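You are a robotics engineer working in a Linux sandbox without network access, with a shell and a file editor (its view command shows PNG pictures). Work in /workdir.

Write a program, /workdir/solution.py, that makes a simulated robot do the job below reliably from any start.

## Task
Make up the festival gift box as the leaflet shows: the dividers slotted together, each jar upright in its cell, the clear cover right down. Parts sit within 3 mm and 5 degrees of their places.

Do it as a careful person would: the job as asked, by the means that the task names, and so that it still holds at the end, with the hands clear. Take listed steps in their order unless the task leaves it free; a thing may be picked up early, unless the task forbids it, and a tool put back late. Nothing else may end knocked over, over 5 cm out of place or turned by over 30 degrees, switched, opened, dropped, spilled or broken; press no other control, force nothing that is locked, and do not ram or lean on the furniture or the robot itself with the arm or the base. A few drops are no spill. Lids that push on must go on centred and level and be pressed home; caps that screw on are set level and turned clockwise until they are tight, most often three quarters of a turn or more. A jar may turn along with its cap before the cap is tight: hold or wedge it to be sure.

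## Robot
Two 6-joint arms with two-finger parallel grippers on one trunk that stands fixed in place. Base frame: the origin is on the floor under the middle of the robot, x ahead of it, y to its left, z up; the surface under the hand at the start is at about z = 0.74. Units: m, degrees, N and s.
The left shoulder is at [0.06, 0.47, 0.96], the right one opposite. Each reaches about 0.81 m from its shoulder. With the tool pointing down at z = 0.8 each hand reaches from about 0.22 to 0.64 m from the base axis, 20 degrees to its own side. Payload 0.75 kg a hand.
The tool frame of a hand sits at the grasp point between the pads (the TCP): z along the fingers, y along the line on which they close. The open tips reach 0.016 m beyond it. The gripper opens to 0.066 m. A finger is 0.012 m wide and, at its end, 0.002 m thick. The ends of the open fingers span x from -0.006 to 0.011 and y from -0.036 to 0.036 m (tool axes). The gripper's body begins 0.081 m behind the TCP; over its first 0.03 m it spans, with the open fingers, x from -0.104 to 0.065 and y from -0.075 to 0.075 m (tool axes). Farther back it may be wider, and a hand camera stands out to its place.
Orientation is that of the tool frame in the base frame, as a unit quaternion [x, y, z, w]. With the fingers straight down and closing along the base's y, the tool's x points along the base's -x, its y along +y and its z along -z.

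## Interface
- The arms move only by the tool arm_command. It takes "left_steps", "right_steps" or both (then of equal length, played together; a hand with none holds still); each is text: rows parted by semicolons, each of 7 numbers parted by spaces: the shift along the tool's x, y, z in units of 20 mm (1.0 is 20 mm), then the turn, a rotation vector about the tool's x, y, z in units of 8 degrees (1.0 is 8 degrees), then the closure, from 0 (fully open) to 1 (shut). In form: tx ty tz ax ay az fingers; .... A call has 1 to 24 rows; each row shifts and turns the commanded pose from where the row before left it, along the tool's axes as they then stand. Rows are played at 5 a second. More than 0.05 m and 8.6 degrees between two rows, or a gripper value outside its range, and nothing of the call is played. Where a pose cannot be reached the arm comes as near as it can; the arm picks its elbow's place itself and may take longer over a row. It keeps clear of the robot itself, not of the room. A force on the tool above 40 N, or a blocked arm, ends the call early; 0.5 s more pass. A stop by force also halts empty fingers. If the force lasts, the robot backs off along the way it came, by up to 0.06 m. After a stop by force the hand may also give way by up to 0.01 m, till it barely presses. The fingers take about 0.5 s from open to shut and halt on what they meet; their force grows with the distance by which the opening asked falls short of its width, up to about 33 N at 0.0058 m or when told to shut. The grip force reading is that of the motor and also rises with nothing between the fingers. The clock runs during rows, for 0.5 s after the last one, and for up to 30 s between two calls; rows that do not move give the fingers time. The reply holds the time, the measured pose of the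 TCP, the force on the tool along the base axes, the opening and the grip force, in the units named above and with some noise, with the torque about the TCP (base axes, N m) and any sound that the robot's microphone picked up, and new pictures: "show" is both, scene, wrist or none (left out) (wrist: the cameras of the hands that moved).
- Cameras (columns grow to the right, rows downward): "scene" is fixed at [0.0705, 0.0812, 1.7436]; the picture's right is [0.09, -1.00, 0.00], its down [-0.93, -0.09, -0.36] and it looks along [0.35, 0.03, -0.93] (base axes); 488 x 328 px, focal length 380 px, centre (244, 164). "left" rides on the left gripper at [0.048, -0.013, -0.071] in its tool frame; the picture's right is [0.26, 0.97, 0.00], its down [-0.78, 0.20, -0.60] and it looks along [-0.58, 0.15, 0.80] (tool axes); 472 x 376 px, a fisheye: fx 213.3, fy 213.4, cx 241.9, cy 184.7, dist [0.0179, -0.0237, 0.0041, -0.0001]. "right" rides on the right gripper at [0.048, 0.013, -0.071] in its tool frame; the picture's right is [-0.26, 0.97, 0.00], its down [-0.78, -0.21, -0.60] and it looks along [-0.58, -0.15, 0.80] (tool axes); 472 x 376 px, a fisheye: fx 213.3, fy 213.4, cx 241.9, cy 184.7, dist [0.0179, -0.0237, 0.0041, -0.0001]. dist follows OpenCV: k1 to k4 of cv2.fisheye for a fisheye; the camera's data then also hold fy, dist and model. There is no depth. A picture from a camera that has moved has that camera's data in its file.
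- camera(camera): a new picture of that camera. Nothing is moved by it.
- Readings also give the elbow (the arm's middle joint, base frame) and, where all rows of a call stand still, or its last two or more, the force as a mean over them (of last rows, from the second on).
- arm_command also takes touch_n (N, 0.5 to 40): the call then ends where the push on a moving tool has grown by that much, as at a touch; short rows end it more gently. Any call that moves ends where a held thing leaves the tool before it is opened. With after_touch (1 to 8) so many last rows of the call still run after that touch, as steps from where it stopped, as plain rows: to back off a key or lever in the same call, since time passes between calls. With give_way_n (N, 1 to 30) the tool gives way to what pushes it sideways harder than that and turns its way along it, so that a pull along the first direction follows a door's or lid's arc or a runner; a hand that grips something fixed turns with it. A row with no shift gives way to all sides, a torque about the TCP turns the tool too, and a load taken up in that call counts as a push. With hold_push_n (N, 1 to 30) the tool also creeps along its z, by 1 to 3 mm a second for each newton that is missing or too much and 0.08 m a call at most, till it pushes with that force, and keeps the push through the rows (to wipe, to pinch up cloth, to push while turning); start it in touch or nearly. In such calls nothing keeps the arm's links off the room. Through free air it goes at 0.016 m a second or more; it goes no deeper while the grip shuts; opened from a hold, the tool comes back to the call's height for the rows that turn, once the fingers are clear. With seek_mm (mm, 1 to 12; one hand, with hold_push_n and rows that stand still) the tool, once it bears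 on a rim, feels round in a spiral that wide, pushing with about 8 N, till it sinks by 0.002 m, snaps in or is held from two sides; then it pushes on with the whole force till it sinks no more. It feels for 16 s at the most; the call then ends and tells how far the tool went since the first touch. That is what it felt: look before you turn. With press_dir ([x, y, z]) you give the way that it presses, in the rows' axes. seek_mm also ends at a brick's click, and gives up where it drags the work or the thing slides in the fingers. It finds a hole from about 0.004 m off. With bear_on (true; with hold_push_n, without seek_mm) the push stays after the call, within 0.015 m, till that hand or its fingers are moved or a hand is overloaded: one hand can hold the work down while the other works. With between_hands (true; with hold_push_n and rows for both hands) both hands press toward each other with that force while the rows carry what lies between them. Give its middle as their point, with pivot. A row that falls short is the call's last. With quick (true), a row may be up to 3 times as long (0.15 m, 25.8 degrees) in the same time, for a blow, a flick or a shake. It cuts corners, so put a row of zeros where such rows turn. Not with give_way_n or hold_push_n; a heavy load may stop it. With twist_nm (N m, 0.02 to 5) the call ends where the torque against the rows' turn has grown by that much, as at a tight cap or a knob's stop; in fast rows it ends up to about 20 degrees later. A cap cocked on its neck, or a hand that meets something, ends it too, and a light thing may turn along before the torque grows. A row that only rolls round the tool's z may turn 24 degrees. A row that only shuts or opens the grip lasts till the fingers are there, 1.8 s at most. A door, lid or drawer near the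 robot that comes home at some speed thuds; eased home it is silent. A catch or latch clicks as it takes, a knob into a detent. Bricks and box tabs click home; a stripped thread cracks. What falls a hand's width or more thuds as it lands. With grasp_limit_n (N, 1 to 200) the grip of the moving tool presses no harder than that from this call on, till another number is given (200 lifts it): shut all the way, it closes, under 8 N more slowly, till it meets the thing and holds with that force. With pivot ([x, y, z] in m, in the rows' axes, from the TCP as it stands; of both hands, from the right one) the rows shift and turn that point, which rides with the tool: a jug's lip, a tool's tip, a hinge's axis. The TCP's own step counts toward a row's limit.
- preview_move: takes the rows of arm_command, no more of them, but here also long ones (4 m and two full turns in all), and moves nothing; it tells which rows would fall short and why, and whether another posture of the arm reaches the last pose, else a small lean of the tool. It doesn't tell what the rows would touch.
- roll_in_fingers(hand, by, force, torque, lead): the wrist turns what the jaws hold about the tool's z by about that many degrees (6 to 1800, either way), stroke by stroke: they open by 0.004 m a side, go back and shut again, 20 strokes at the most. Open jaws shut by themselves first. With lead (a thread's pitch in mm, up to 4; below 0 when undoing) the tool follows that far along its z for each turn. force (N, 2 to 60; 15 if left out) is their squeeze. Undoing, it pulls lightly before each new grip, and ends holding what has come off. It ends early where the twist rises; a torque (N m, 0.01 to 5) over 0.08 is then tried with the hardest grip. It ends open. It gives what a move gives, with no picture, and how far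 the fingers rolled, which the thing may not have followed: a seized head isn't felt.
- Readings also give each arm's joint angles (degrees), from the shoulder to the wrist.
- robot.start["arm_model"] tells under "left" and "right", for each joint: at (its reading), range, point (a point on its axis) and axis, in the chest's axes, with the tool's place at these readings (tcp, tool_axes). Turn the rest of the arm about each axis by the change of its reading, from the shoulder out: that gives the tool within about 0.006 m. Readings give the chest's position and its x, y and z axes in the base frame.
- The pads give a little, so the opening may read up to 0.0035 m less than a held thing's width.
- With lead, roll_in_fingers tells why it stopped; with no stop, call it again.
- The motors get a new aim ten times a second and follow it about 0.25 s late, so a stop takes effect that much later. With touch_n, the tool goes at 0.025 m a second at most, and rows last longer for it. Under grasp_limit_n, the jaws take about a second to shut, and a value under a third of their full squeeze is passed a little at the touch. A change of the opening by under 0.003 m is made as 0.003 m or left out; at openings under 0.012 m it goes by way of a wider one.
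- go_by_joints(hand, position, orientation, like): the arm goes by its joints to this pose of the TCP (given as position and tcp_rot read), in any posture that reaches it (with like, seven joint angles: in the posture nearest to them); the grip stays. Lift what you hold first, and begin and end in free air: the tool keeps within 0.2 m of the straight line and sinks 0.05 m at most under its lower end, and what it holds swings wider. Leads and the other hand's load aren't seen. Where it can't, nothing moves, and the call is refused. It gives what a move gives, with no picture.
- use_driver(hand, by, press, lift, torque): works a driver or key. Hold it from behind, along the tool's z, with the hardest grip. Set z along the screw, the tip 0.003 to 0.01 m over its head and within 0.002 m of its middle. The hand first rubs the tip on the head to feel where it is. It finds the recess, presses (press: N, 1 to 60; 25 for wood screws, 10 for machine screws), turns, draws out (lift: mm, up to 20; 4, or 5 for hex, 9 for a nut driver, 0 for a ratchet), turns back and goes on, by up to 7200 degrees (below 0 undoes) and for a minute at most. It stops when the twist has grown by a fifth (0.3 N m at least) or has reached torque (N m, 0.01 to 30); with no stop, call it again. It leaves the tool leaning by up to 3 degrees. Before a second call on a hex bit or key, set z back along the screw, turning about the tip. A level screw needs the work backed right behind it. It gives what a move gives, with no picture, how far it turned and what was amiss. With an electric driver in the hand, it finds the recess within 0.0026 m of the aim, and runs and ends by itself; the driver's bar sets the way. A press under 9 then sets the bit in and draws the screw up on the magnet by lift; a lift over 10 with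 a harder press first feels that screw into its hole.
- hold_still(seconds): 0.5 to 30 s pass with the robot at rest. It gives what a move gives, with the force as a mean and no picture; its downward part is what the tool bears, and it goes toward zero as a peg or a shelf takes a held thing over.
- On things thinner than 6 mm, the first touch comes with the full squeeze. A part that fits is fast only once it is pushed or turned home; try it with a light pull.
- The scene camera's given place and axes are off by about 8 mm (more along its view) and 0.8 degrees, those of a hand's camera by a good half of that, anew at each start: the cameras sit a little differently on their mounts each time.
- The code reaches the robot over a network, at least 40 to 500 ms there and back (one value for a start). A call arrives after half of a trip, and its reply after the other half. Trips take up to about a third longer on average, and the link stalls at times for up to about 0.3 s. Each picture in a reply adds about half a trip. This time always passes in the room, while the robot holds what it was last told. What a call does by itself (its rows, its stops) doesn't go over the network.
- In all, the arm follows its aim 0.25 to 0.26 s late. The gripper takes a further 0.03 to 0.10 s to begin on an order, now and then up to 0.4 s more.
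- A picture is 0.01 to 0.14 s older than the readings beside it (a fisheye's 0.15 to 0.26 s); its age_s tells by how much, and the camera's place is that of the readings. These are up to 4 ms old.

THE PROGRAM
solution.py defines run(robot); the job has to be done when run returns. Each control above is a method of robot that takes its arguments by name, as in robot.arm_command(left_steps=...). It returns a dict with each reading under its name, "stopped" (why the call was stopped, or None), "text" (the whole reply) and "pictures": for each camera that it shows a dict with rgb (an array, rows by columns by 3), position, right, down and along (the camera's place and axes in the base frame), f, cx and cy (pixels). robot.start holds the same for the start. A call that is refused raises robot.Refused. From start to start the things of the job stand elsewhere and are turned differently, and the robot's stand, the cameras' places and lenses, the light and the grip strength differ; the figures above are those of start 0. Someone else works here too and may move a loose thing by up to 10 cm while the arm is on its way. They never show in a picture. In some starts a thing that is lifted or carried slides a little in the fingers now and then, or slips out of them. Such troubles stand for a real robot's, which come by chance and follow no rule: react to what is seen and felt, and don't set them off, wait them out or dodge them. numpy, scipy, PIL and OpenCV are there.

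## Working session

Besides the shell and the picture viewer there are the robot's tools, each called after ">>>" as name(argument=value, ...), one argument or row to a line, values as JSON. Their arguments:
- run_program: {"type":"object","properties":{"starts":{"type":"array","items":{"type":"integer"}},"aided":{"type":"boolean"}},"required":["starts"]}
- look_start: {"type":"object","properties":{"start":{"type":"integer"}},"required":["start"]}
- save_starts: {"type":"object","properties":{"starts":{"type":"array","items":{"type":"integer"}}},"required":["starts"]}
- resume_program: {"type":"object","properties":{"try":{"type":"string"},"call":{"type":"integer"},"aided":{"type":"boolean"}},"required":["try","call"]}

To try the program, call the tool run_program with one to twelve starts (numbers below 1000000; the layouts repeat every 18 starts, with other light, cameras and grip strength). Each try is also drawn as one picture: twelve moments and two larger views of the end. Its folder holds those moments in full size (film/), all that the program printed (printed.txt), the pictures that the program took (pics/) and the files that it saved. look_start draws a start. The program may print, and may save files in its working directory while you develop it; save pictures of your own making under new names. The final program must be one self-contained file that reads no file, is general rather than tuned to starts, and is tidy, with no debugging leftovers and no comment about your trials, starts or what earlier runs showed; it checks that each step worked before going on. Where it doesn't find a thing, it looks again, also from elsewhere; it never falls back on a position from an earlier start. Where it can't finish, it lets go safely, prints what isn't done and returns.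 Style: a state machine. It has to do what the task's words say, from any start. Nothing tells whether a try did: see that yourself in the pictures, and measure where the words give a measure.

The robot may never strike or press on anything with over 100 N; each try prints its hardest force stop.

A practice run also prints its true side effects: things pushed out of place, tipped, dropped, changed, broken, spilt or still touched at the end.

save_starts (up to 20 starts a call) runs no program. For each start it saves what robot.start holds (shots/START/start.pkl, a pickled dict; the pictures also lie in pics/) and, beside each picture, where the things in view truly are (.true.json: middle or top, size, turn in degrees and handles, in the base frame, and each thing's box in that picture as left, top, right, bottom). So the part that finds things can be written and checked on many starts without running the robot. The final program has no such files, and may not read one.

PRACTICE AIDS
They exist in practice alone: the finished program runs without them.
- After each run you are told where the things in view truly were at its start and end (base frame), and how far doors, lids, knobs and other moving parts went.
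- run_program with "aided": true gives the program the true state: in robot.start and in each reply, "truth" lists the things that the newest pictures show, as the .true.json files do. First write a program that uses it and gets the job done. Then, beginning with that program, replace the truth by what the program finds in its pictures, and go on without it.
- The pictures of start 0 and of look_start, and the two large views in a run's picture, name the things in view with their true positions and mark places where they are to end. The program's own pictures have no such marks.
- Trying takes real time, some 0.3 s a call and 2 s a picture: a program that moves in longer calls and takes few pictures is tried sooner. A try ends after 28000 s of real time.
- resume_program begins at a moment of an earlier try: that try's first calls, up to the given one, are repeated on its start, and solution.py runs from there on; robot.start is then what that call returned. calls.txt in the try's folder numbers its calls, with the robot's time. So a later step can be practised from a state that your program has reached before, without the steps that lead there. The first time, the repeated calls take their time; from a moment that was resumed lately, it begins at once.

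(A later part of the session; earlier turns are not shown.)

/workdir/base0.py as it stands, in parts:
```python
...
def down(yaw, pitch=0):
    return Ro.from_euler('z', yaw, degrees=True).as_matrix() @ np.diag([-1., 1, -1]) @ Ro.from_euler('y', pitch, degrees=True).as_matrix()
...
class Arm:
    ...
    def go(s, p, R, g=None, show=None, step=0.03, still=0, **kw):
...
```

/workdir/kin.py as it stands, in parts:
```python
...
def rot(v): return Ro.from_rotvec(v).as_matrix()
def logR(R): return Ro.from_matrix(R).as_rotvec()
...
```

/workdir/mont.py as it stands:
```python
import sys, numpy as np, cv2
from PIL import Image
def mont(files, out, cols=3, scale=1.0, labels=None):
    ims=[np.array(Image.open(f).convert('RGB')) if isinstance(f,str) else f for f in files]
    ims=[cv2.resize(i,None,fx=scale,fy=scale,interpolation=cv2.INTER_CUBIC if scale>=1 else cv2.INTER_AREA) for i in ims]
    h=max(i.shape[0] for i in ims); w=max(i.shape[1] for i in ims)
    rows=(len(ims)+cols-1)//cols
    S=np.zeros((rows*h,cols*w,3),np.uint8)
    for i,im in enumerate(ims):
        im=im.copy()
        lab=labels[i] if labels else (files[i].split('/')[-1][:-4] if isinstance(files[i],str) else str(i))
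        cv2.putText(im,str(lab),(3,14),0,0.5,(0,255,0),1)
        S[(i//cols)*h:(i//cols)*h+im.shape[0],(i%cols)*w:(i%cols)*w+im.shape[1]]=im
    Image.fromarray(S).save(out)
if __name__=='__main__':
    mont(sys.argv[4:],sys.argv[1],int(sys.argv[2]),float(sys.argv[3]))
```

View /workdir/v/b.png

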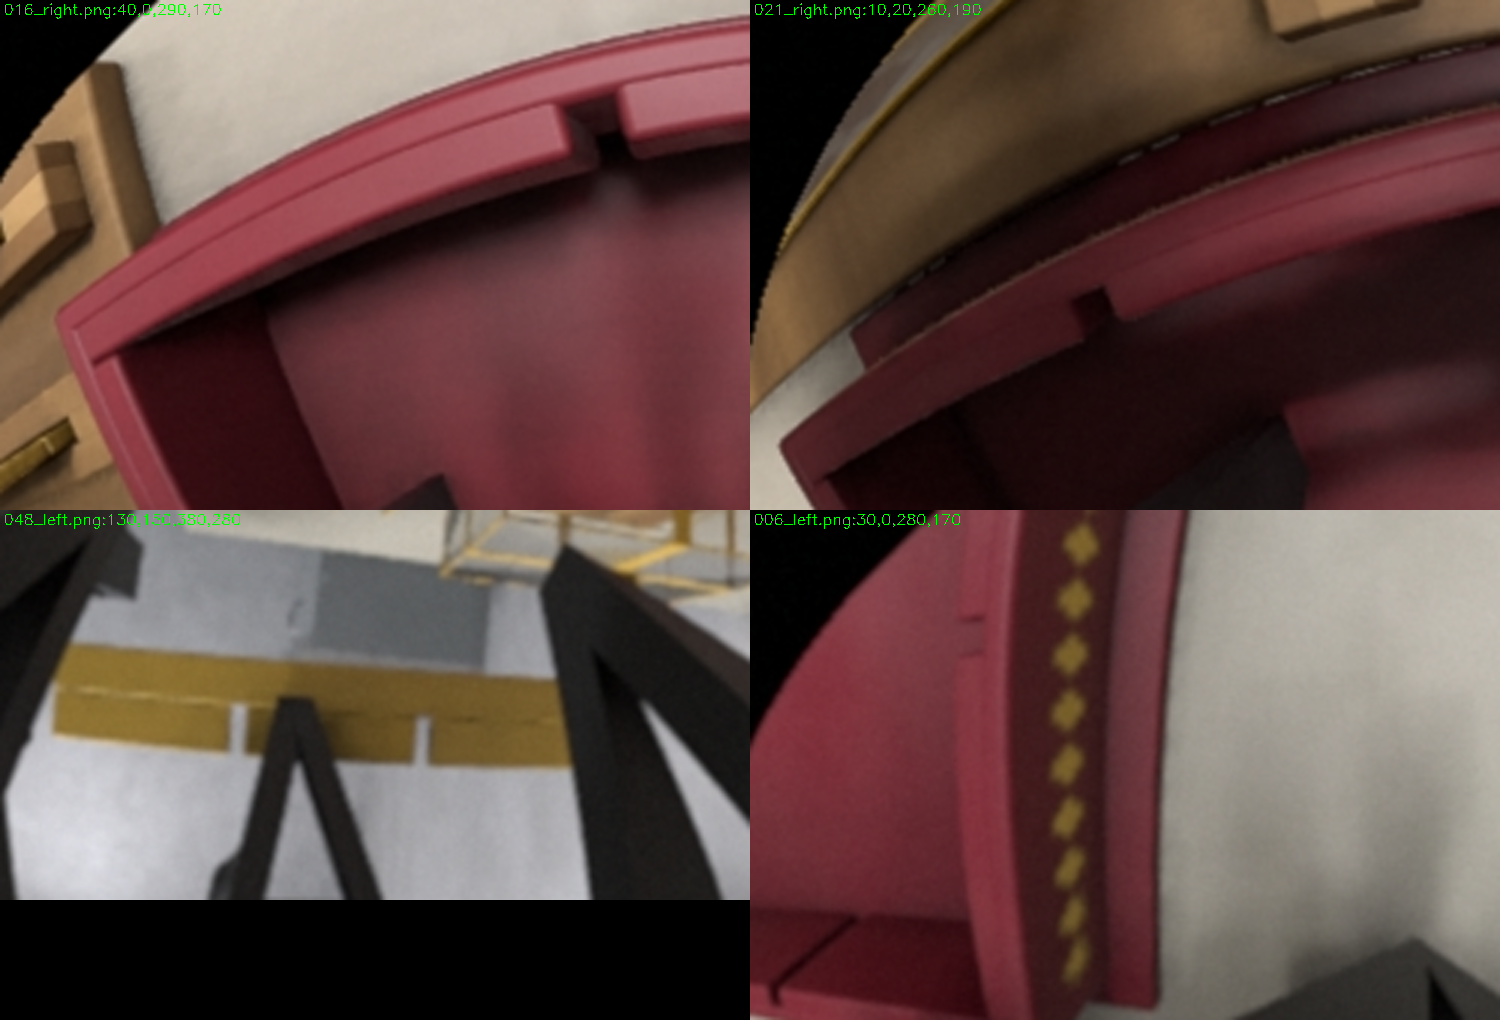

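View /workdir/v/c.png

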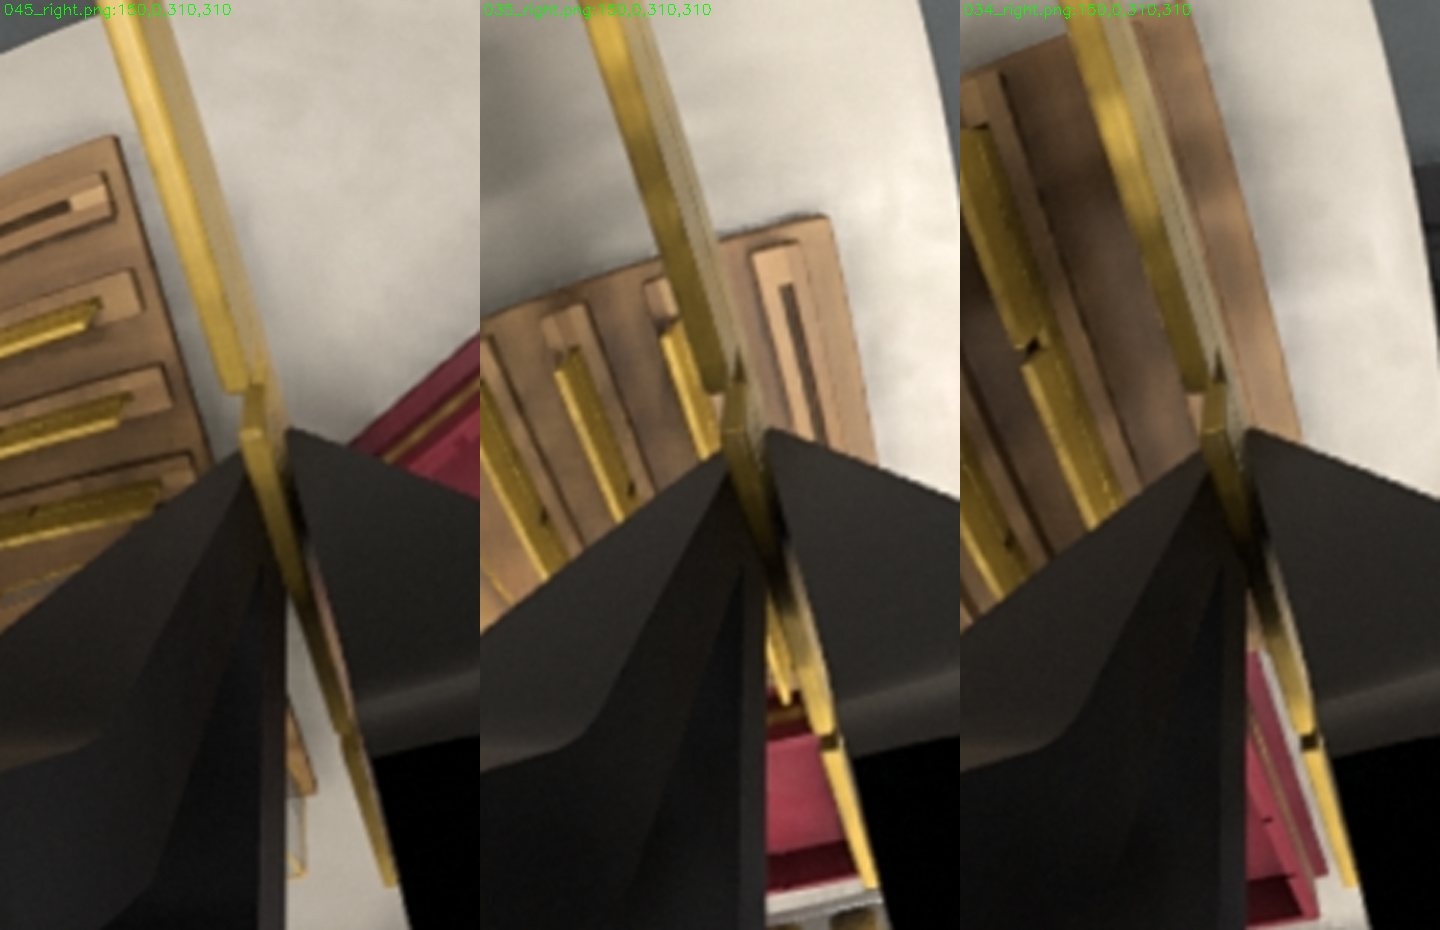

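```bash
cd /workdir; cat > vis0.py <<'E'
import numpy as np, cv2, json
from PIL import Image
from scipy.ndimage import map_coordinates
from kin import rot, logR
def pose(R=None,p=(0,0,0)):
    T=np.eye(4); T[:3,3]=p
    if R is not None: T[:3,:3]=R
    return T
def inv(T): return pose(T[:3,:3].T,-T[:3,:3].T@T[:3,3])
def app(T,P): return P@T[:3,:3].T+T[:3,3]
def expm(v): return pose(rot(v[3:]),v[:3])
def load(f):
    d=json.load(open(f[:-4]+'.json')); d['rgb']=np.array(Image.open(f).convert('RGB')); return d
class View:
    def __init__(s,d):
        s.rgb=d['rgb']; s.f=np.array([d['f'],d.get('fy',d['f'])]); s.c=np.array([d['cx'],d['cy']])-0.5
        s.k=np.array(d['dist']) if 'dist' in d else None
        U,_,V=np.linalg.svd(np.array([d['right'],d['down'],d['along']]).T)
        s.T=pose(U@V,d['position']); s.h,s.w=s.rgb.shape[:2]
        s.im=s.rgb.astype(np.float32)
    def px(s,P):
        if s.k is None: return P[...,:2]/P[...,2:]*s.f+s.c
        r=np.maximum(np.hypot(P[...,0],P[...,1]),1e-9); t=np.minimum(np.arctan2(r,P[...,2]),1.6); t2=t*t
        d=t*(1+t2*(s.k[0]+t2*(s.k[1]+t2*(s.k[2]+t2*s.k[3]))))
        return P[...,:2]*(d/r)[...,None]*s.f+s.c
    def ray(s,u):
        m=(np.asarray(u,float)-s.c)/s.f
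        if s.k is None:
            r=np.concatenate([m,np.ones(m.shape[:-1]+(1,))],-1); return r/np.linalg.norm(r,axis=-1,keepdims=True)
        d=np.maximum(np.linalg.norm(m,axis=-1),1e-9); t=d.copy()
        for _ in range(8):
            t2=t*t; t=d/(1+t2*(s.k[0]+t2*(s.k[1]+t2*(s.k[2]+t2*s.k[3]))))
        return np.concatenate([m*(np.sin(t)/d)[...,None],np.cos(t)[...,None]],-1)
def sample(im,u):
    sh=u.shape[:-1]; u=u.reshape(-1,2)
    return np.stack([map_coordinates(im[...,c],[u[:,1],u[:,0]],order=1,mode='nearest') for c in range(im.shape[2])],-1).reshape(sh+(-1,))
def hidden(P,eye,boxes,eps=2e-4):
    d=eye-P; d=np.where(np.abs(d)<1e-9,1e-9,d)
    a=(boxes[None,:,0]+eps-P[:,None])/d[:,None]; b=(boxes[None,:,1]-eps-P[:,None])/d[:,None]
    t0=np.minimum(a,b).max(-1); t1=np.maximum(a,b).min(-1)
    return ((t0<t1)&(t1>0)&(t0<1)).any(1)
def rz4(k): 
    c,s=[(1,0),(0,1),(-1,0),(0,-1)][k]; return np.array([[c,-s,0],[s,c,0],[0,0,1.]])
def box_model(g):
    A,I,S,G,W,H,H2,F,PL,PH=[g[k]/1000 for k in 'A I S G W H H2 F PL PH'.split()]
    E=[];B=[]
    w=W/2
    e=[('rim',(A,-A,H),(A,A,H),40),('floor',(I,-I,F),(I,I,F),20),('pt',(PL,-PL,PH),(PL,PL,PH),20),('pb',(PL,-PL,0),(PL,PL,0),20),
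       ('pj',(A,-A,PH),(A,A,PH),20),('oc',(A,A,PH),(A,A,H),6),('ic',(I,I,F),(I,I,H2),6),('pc',(PL,PL,0),(PL,PL,PH),2)]
    for a,b in ((-I,-G-w),(-G+w,G-w),(G+w,I)):
        e.append(('in',(I,a,H2),(I,b,H2),10)); B.append(((I,a,0),(S,b,H2)))
    for y in (-G,G):
        e.append(('gb',(S,y-w,H),(S,y+w,H),1))
        for sg in (-1,1):
            e+=[('gs',(I,y+sg*w,H2),(S,y+sg*w,H2),2),('gv',(I,y+sg*w,F),(I,y+sg*w,H2),5)]
    B.append(((S,-A,0),(A,A,H)))
    P=[];T=[];N=[];BB=[((-PL,-PL,0),(PL,PL,min(PH,F)))]
    B.append(((A,-PL,0),(PL,PL,PH)))
    for k in range(4):
        R=rz4(k)
        for n,a,b,m in e:
            a,b=R@a,R@b; t=(np.arange(m)+1)/(m+1)
            P.append(a+t[:,None]*(b-a)); T.append(np.tile((b-a)/np.linalg.norm(b-a),(m,1))); N+=[n]*m
        for a,b in B:
            a,b=R@a,R@b; BB.append((np.minimum(a,b),np.maximum(a,b)))
    return np.vstack(P),np.vstack(T),np.array(N),np.array(BB)
def isred(c): return (c[...,0]>1.35*c[...,1]+4)&(c[...,2]>0.92*c[...,1])
def isfinger(c): return (c.max(-1)<75)&(c[...,0]<1.3*c[...,1]+5)
def search(v,T,P,Tn,rng):
    Pc=app(T,P); u=v.px(Pc); t=v.px(app(T,P+1e-4*Tn))-u; t/=np.linalg.norm(t,axis=1,keepdims=True)+1e-12
    n=np.c_[-t[:,1],t[:,0]]
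    o=np.arange(-rng-2,rng+2.01,0.5)
    pr=sum(sample(v.im,u[:,None]+o[None,:,None]*n[:,None]+a*t[:,None]) for a in(-1,0,1))/3
    g=np.linalg.norm(pr[:,2:]-pr[:,:-2],axis=-1); o=o[1:-1]
    g[:,1:-1]=(g[:,:-2]+2*g[:,1:-1]+g[:,2:])/4
    sc=np.zeros_like(g)
    pk=(g[:,3:-3]>=g[:,2:-4])&(g[:,3:-3]>g[:,4:-2])
    a,b=pr[:,:-8],pr[:,8:]
    ok=(isred(a)|isred(b))&~isfinger(a)&~isfinger(b)
    sc[:,3:-3]=np.sqrt(g[:,3:-3])*pk*ok*np.exp(-0.5*(o[3:-3]/(0.7*rng))**2)
    i=np.clip(sc.argmax(1),1,len(o)-2); r=np.arange(len(P))
    a,b,c=g[r,i-1],g[r,i],g[r,i+1]
    off=o[i]+0.25*(a-c)/np.minimum(a-2*b+c,-1e-6)
    good=(sc[r,i]>0)&(b>4)&(u[:,0]>3)&(u[:,0]<v.w-4)&(u[:,1]>3)&(u[:,1]<v.h-4)&(np.linalg.norm(u-[v.w/2,v.h/2],axis=1)<226)
    return u+off[:,None]*n,n,good,b
def draw(v,T,P,sc=3,col=(0,255,0),im=None):
    if im is None: im=cv2.resize(v.rgb,None,fx=sc,fy=sc,interpolation=cv2.INTER_CUBIC)
    for q in (v.px(app(T,P))+0.5)*sc-0.5:
        cv2.circle(im,(int(round(q[0])),int(round(q[1]))),1,col,-1)
    return im
E
cat > g1.py <<'E'
from vis0 import *
from mont import mont
from scipy.optimize import least_squares
import pickle,sys
np.set_printoptions(suppress=True,precision=2,linewidth=160)
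g=dict(A=86.5,I=79,S=83,G=27,W=4,H=35,H2=35,F=5,PL=94,PH=5)
fs=[(f'runs/003_start0/pics/{k}_right.png',(0.461,0.048)) for k in ['006','007','008','010','011','013']]+[(f'runs/006_start0/pics/{k}_right.png',(0.388,-0.024)) for k in ['012','013','014','016','017','019','021','023']]
V=[];Ts=[]
P,Tn,N,B=box_model(g)
def fit(v,T,sched):
    for rng,names in sched:
        m=~hidden(P,inv(T)[:3,3],B)
        if names: m&=np.isin(N,names)
        q,n,good,b=search(v,T,P[m],Tn[m],rng)
        Pm,q,n=P[m][good],q[good],n[good]
        f=lambda x: np.r_[((v.px(app(expm(x)@T,Pm))-q)*n).sum(1),x[:3]/0.02,x[3:]/0.1]
        r=least_squares(f,np.zeros(6),loss='cauchy',f_scale=rng/5,x_scale=[1e-3]*3+[1e-2]*3)
        T=expm(r.x)@T
    return T,(np.abs(r.fun)<0.5).sum()
for f,c in fs:
    v=View(load(f)); T0=inv(v.T)@pose(None,c+(0.74,))
    best=None
    rs=np.random.RandomState(0)
    for k in range(8):
        T,s=fit(v,expm(rs.randn(6)*[.004,.004,.004,.03,.03,.02]*(k>0))@T0,[(20,['rim','in','floor']),(14,['rim','in','floor']),(8,None),(5,None),(3,None),(2,None)])
        if best is None or s>best[1]: best=T,s
    T,s=best
    Tw=pose(None,c+(0.74,))@inv(T)
    print(f,s,'cam err mm',(Tw[:3,3]-v.T[:3,3])*1000,'deg',np.degrees(logR(Tw[:3,:3]@v.T[:3,:3].T)))
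    V.append(v);Ts.append(T)
keys=['A','I','S','G','W','H2','F','PH']
for it in range(5):
    P,Tn,N,B=box_model(g); obs=[]
    for v,T in zip(V,Ts):
        idx=np.where(~hidden(P,inv(T)[:3,3],B))[0]
        q,n,good,b=search(v,T,P[idx],Tn[idx],4 if it<2 else 2); obs.append((idx[good],q[good],n[good]))
    def f(x):
        gg=dict(g); gg.update({k:g[k]+x[i] for i,k in enumerate(keys)}); PP=box_model(gg)[0]
        return np.concatenate([((v.px(app(expm(x[8+6*i:14+6*i]*[1e-3,1e-3,1e-3,1e-2,1e-2,1e-2])@T,PP[o[0]]))-o[1])*o[2]).sum(1) for i,(v,T,o) in enumerate(zip(V,Ts,obs))])
    r=least_squares(f,np.zeros(8+6*len(V)),loss='cauchy',f_scale=0.4,max_nfev=15)
    g.update({k:g[k]+r.x[i] for i,k in enumerate(keys)})
    Ts=[expm(r.x[8+6*i:14+6*i]*[1e-3,1e-3,1e-3,1e-2,1e-2,1e-2])@T for i,T in enumerate(Ts)]
    print({k:round(float(x),2) for k,x in g.items()},np.median(np.abs(r.fun)))
NN=np.concatenate([N[o[0]] for o in obs])
for n in set(NN): print(n,(NN==n).sum(),np.median(np.abs(r.fun[NN==n])).round(2))
P,Tn,N,B=box_model(g)
ims=[draw(v,T,P[~hidden(P,inv(T)[:3,3],B)],2) for v,T in zip(V,Ts)]
mont([ims[i] for i in (2,3,9,13)],'v/a.png',2,0.85)
for (f,c),v,T in zip(fs,V,Ts):
    Tw=pose(None,c+(0.74,))@inv(T)
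    print(f,'cam err mm',(Tw[:3,3]-v.T[:3,3])*1000,'deg',np.degrees(logR(Tw[:3,:3]@v.T[:3,:3].T)))
pickle.dump((fs,Ts,g),open('g1.pkl','wb'))
E
time python3 g1.py
```

```text
runs/003_start0/pics/006_right.png 310 cam err mm [ 10.9  -16.18  -1.72] deg [-0.85  3.01  2.33]
runs/003_start0/pics/007_right.png 272 cam err mm [ 10.56 -16.36  -4.73] deg [-1.73  3.72  2.05]
runs/003_start0/pics/008_right.png 280 cam err mm [ 10.18 -16.95  -5.66] deg [-1.66  3.7   2.25]
runs/003_start0/pics/010_right.png 139 cam err mm [  8.86 -15.9   -5.69] deg [-2.1   2.96  1.94]
runs/003_start0/pics/011_right.png 294 cam err mm [  9.78 -17.02  -5.02] deg [-1.69  3.73  2.16]
runs/003_start0/pics/013_right.png 187 cam err mm [ 29.07 -18.22  -1.11] deg [-3.24  5.06  0.53]
runs/006_start0/pics/012_right.png 336 cam err mm [ 10.86 -15.13  -4.77] deg [-1.76  3.78  1.57]
runs/006_start0/pics/013_right.png 243 cam err mm [ 10.82 -14.91  -4.92] deg [-1.79  3.73  1.41]
runs/006_start0/pics/014_right.png 161 cam err mm [ 11.23 -14.76  -6.17] deg [-2.06  3.68  1.09]
runs/006_start0/pics/016_right.png 151 cam err mm [ 11.33 -14.7   -6.21] deg [-1.9   3.76  0.96]
runs/006_start0/pics/017_right.png 128 cam err mm [ 10.69 -14.33  -5.78] deg [-1.86  3.71  1.31]
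runs/006_start0/pics/019_right.png 308 cam err mm [10.95 -6.68 -6.3 ] deg [-1.71  3.94  1.33]
runs/006_start0/pics/021_right.png 166 cam err mm [10.94 -5.85 -6.73] deg [-1.74  3.93  1.01]
runs/006_start0/pics/023_right.png 169 cam err mm [ 3.09 -0.52 -1.38] deg [-3.81  3.07 -1.96]
{'A': 85.73, 'I': 78.4, 'S': 82.33, 'G': 26.62, 'W': 4.1, 'H': 35.0, 'H2': 34.49, 'F': 5.54, 'PL': 94.0, 'PH': 3.71} 0.19668440648337315
{'A': 85.7, 'I': 78.4, 'S': 82.32, 'G': 26.62, 'W': 4.09, 'H': 35.0, 'H2': 34.46, 'F': 5.51, 'PL': 94.0, 'PH': 3.75} 0.1878652518769965
{'A': 85.67, 'I': 78.42, 'S': 82.24, 'G': 26.63, 'W': 4.09, 'H': 35.0, 'H2': 34.42, 'F': 5.46, 'PL': 94.0, 'PH': 3.98} 0.1769909455504729
{'A': 85.67, 'I': 78.41, 'S': 82.24, 'G': 26.63, 'W': 4.09, 'H': 35.0, 'H2': 34.43, 'F': 5.47, 'PL': 94.0, 'PH': 4.01} 0.17122983621895926
{'A': 85.66, 'I': 78.41, 'S': 82.24, 'G': 26.62, 'W': 4.1, 'H': 35.0, 'H2': 34.44, 'F': 5.47, 'PL': 94.0, 'PH': 3.99} 0.17124729400540778
rim 1330 0.12
oc 47 0.15
gs 281 0.15
pc 14 0.39
pj 99 0.67
pt 215 0.18
pb 79 0.15
ic 100 0.44
floor 585 0.2
gv 615 0.28
gb 68 0.39
in 1057 0.17
runs/003_start0/pics/006_right.png cam err mm [ 12.29 -15.47  -2.34] deg [-1.02  3.26  2.33]
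runs/003_start0/pics/007_right.png cam err mm [ 11.59 -15.85  -5.82] deg [-1.76  3.77  2.06]
runs/003_start0/pics/008_right.png cam err mm [ 10.7  -16.4   -6.52] deg [-1.66  3.72  2.19]
runs/003_start0/pics/010_right.png cam err mm [ 11.67 -16.24  -6.11] deg [-1.73  3.94  2.07]
runs/003_start0/pics/011_right.png cam err mm [ 11.18 -16.7   -5.99] deg [-1.73  3.93  2.24]
runs/003_start0/pics/013_right.png cam err mm [ 27.73 -17.51  -2.9 ] deg [-3.36  4.75  0.5 ]
runs/006_start0/pics/012_right.png cam err mm [ 11.11 -15.19  -6.3 ] deg [-1.73  3.76  1.57]
runs/006_start0/pics/013_right.png cam err mm [ 11.32 -14.81  -6.07] deg [-1.8   3.78  1.36]
runs/006_start0/pics/014_right.png cam err mm [ 11.79 -14.78  -6.71] deg [-2.02  3.68  1.09]
runs/006_start0/pics/016_right.png cam err mm [ 11.67 -14.19  -6.5 ] deg [-1.9   3.82  0.88]
runs/006_start0/pics/017_right.png cam err mm [ 11.23 -14.2   -6.41] deg [-1.89  3.79  1.24]
runs/006_start0/pics/019_right.png cam err mm [11.1  -6.19 -7.37] deg [-1.69  3.98  1.38]
runs/006_start0/pics/021_right.png cam err mm [10.52 -5.24 -7.5 ] deg [-1.73  3.77  0.96]
runs/006_start0/pics/023_right.png cam err mm [ 3.54  0.31 -2.27] deg [-3.92  3.08 -1.91]
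real	0m28.474s
user	0m32.291s
sys	0m0.789s
```

View /workdir/v/a.png

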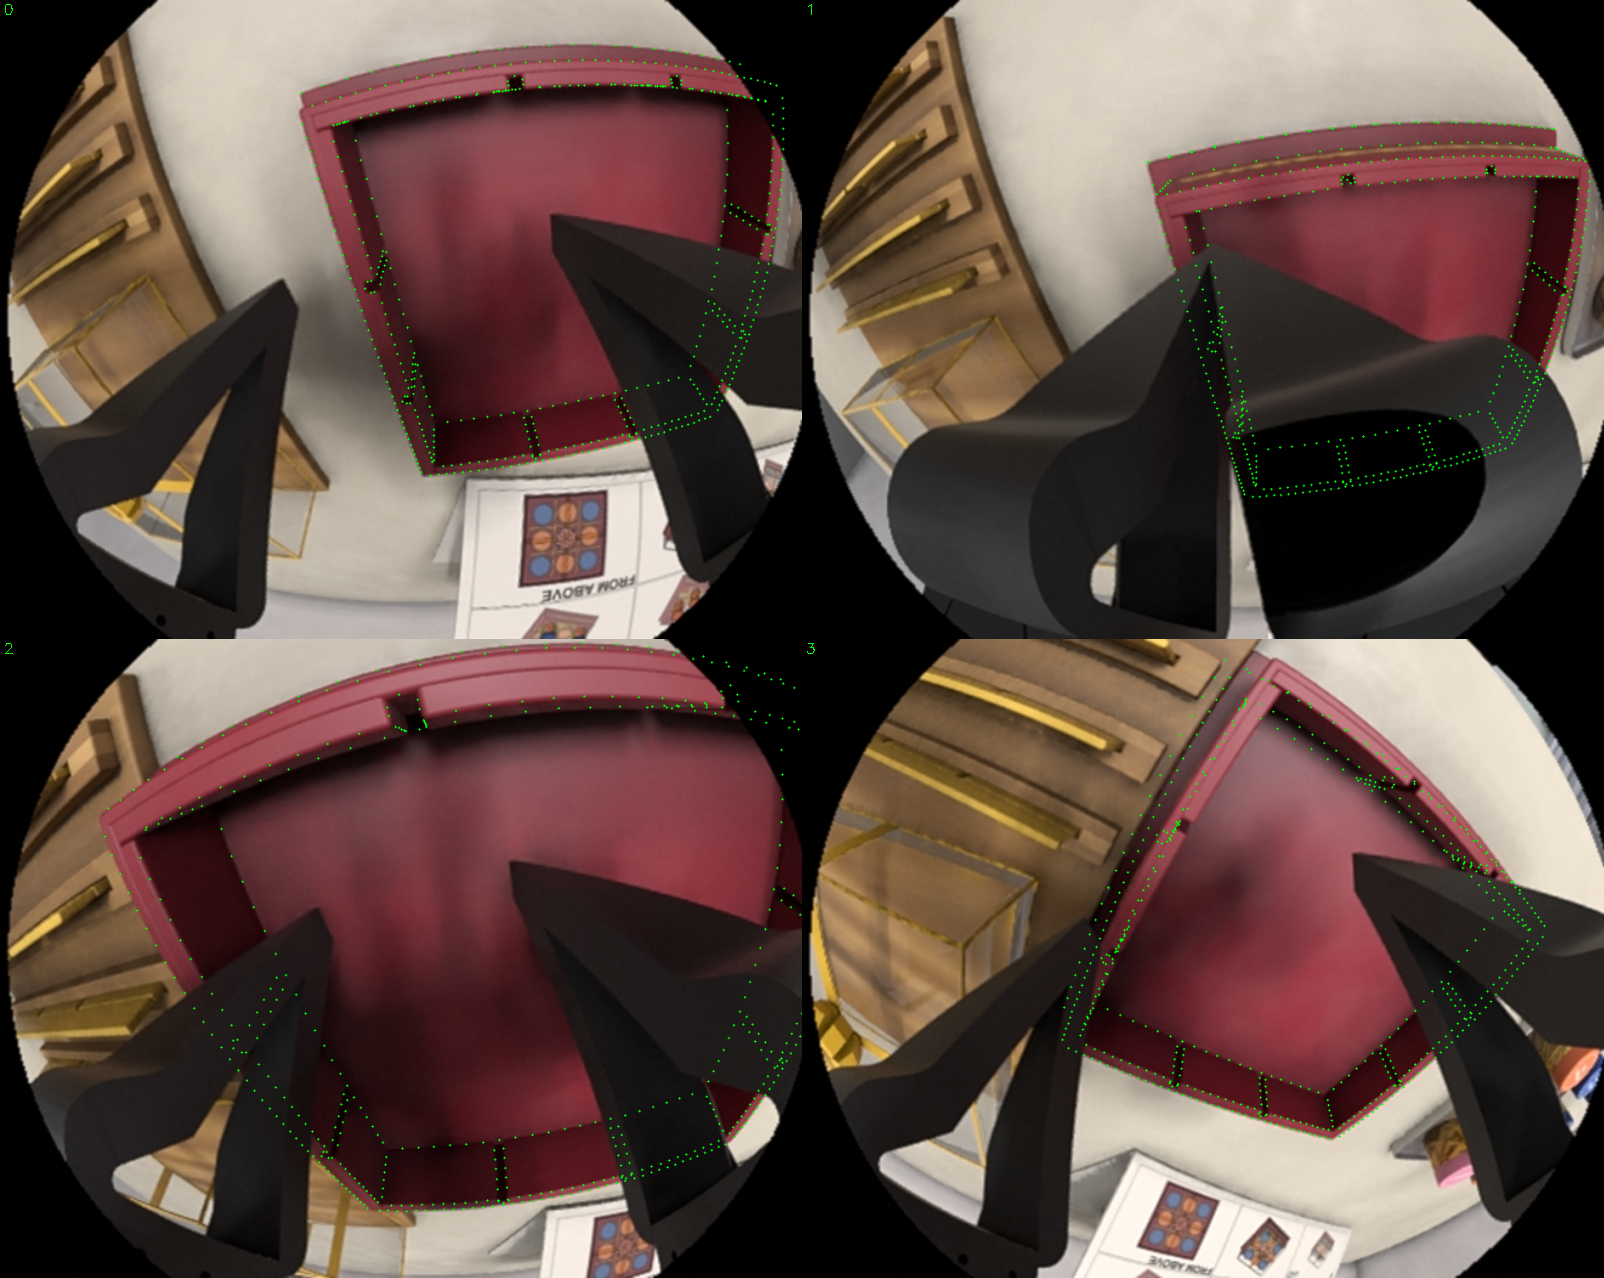

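```bash
cd /workdir; python3 - <<'E'
import pickle,numpy as np
from scipy.spatial.transform import Rotation as Ro
np.set_printoptions(suppress=True,precision=4,linewidth=160)
for s in range(0,18,3):
    d=pickle.load(open(f'shots/{s}/start.pkl','rb'))
    for c in ('left','right'):
        p=d['pictures'][c]; R=Ro.from_quat(d[c+'_tcp_rot']).as_matrix()
        print(s,c,R.T@(p['position']-d[c+'_position']),R.T@p['along'],R.T@p['right'],p['f'],p['fy'],p['cx'],p['cy'],p['dist'])
E
cp base0.py solution.py; cat >> solution.py <<'E'
def run(robot):
    np.set_printoptions(suppress=True, linewidth=200)
    log = []
    L, Rr = Arm(robot, 'left', log), Arm(robot, 'right', log)
    rs=np.random.RandomState(1)
    b=np.array([t for t in robot.start['truth'] if t['name']=='gift box'][0]['centre'])
    for A,O,sg in ((Rr,L,-1),(L,Rr,1)):
        O.go([0.28,-sg*0.33,0.97],down(0))
        n=0
        while n<22:
            p=np.array([rs.uniform(0.27,0.48),b[1]+sg*rs.uniform(0.0,0.2),rs.uniform(0.87,0.93)])
            a=np.degrees(np.arctan2(b[1]-p[1],b[0]-p[0]))
            R=down(np.clip(a,-100,100)+rs.uniform(-30,30),rs.uniform(-20,5))
            w=p-0.2*R[:,2]
            if np.linalg.norm(w-[0.06,sg*0.47,0.96])>0.59: continue
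            n+=1
            A.go(p,R,show='wrist',still=1)
            if n%6==0:
                A.go(p+[0.008,-0.006,0],R@rot([0,0,0.04]),show='wrist',still=1)
                A.go(p+[-0.008,0.006,0],R@rot([0,0,-0.04]),show='wrist',still=1)
    pickle.dump((log,robot.start), open('log.pkl', 'wb'))
E
```

```text
0 left [ 0.0488 -0.0132 -0.07  ] [-0.5761  0.1522  0.803 ] [ 0.255   0.9669 -0.0002] 213.3 213.4 241.9 184.7 [ 0.0179 -0.0237  0.0041 -0.0001]
0 right [ 0.0473  0.0124 -0.071 ] [-0.5755 -0.1524  0.8035] [-0.256   0.9666 -0.    ] 213.3 213.4 241.9 184.7 [ 0.0179 -0.0237  0.0041 -0.0001]
3 left [ 0.0485 -0.0127 -0.0703] [-0.5753  0.152   0.8036] [0.2559 0.9667 0.0003] 213.3 213.4 241.9 184.7 [ 0.0179 -0.0237  0.0041 -0.0001]
3 right [ 0.0478  0.0126 -0.071 ] [-0.5762 -0.1535  0.8027] [-0.2568  0.9664  0.0004] 213.3 213.4 241.9 184.7 [ 0.0179 -0.0237  0.0041 -0.0001]
6 left [ 0.0482 -0.0122 -0.0706] [-0.5768  0.1528  0.8026] [0.2565 0.9665 0.0003] 213.3 213.4 241.9 184.7 [ 0.0179 -0.0237  0.0041 -0.0001]
6 right [ 0.0484  0.0127 -0.0711] [-0.5777 -0.1533  0.8017] [-0.2557  0.9668  0.0005] 213.3 213.4 241.9 184.7 [ 0.0179 -0.0237  0.0041 -0.0001]
9 left [ 0.0474 -0.013  -0.0702] [-0.5738  0.1522  0.8047] [ 0.2564  0.9666 -0.0001] 213.3 213.4 241.9 184.7 [ 0.0179 -0.0237  0.0041 -0.0001]
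9 right [ 0.048   0.0134 -0.0706] [-0.5743 -0.154   0.804 ] [-0.2566  0.9666  0.0018] 213.3 213.4 241.9 184.7 [ 0.0179 -0.0237  0.0041 -0.0001]
12 left [ 0.0477 -0.0135 -0.0703] [-0.5761  0.1522  0.803 ] [0.2555 0.9668 0.0002] 213.3 213.4 241.9 184.7 [ 0.0179 -0.0237  0.0041 -0.0001]
12 right [ 0.0476  0.013  -0.0706] [-0.5785 -0.153   0.8012] [-0.2551  0.9669  0.0004] 213.3 213.4 241.9 184.7 [ 0.0179 -0.0237  0.0041 -0.0001]
15 left [ 0.0487 -0.0124 -0.0699] [-0.5759  0.1519  0.8032] [ 0.2549  0.967  -0.0001] 213.3 213.4 241.9 184.7 [ 0.0179 -0.0237  0.0041 -0.0001]
15 right [ 0.0479  0.0122 -0.0708] [-0.5753 -0.1533  0.8035] [-0.2585  0.9661 -0.0006] 213.3 213.4 241.9 184.7 [ 0.0179 -0.0237  0.0041 -0.0001]
```

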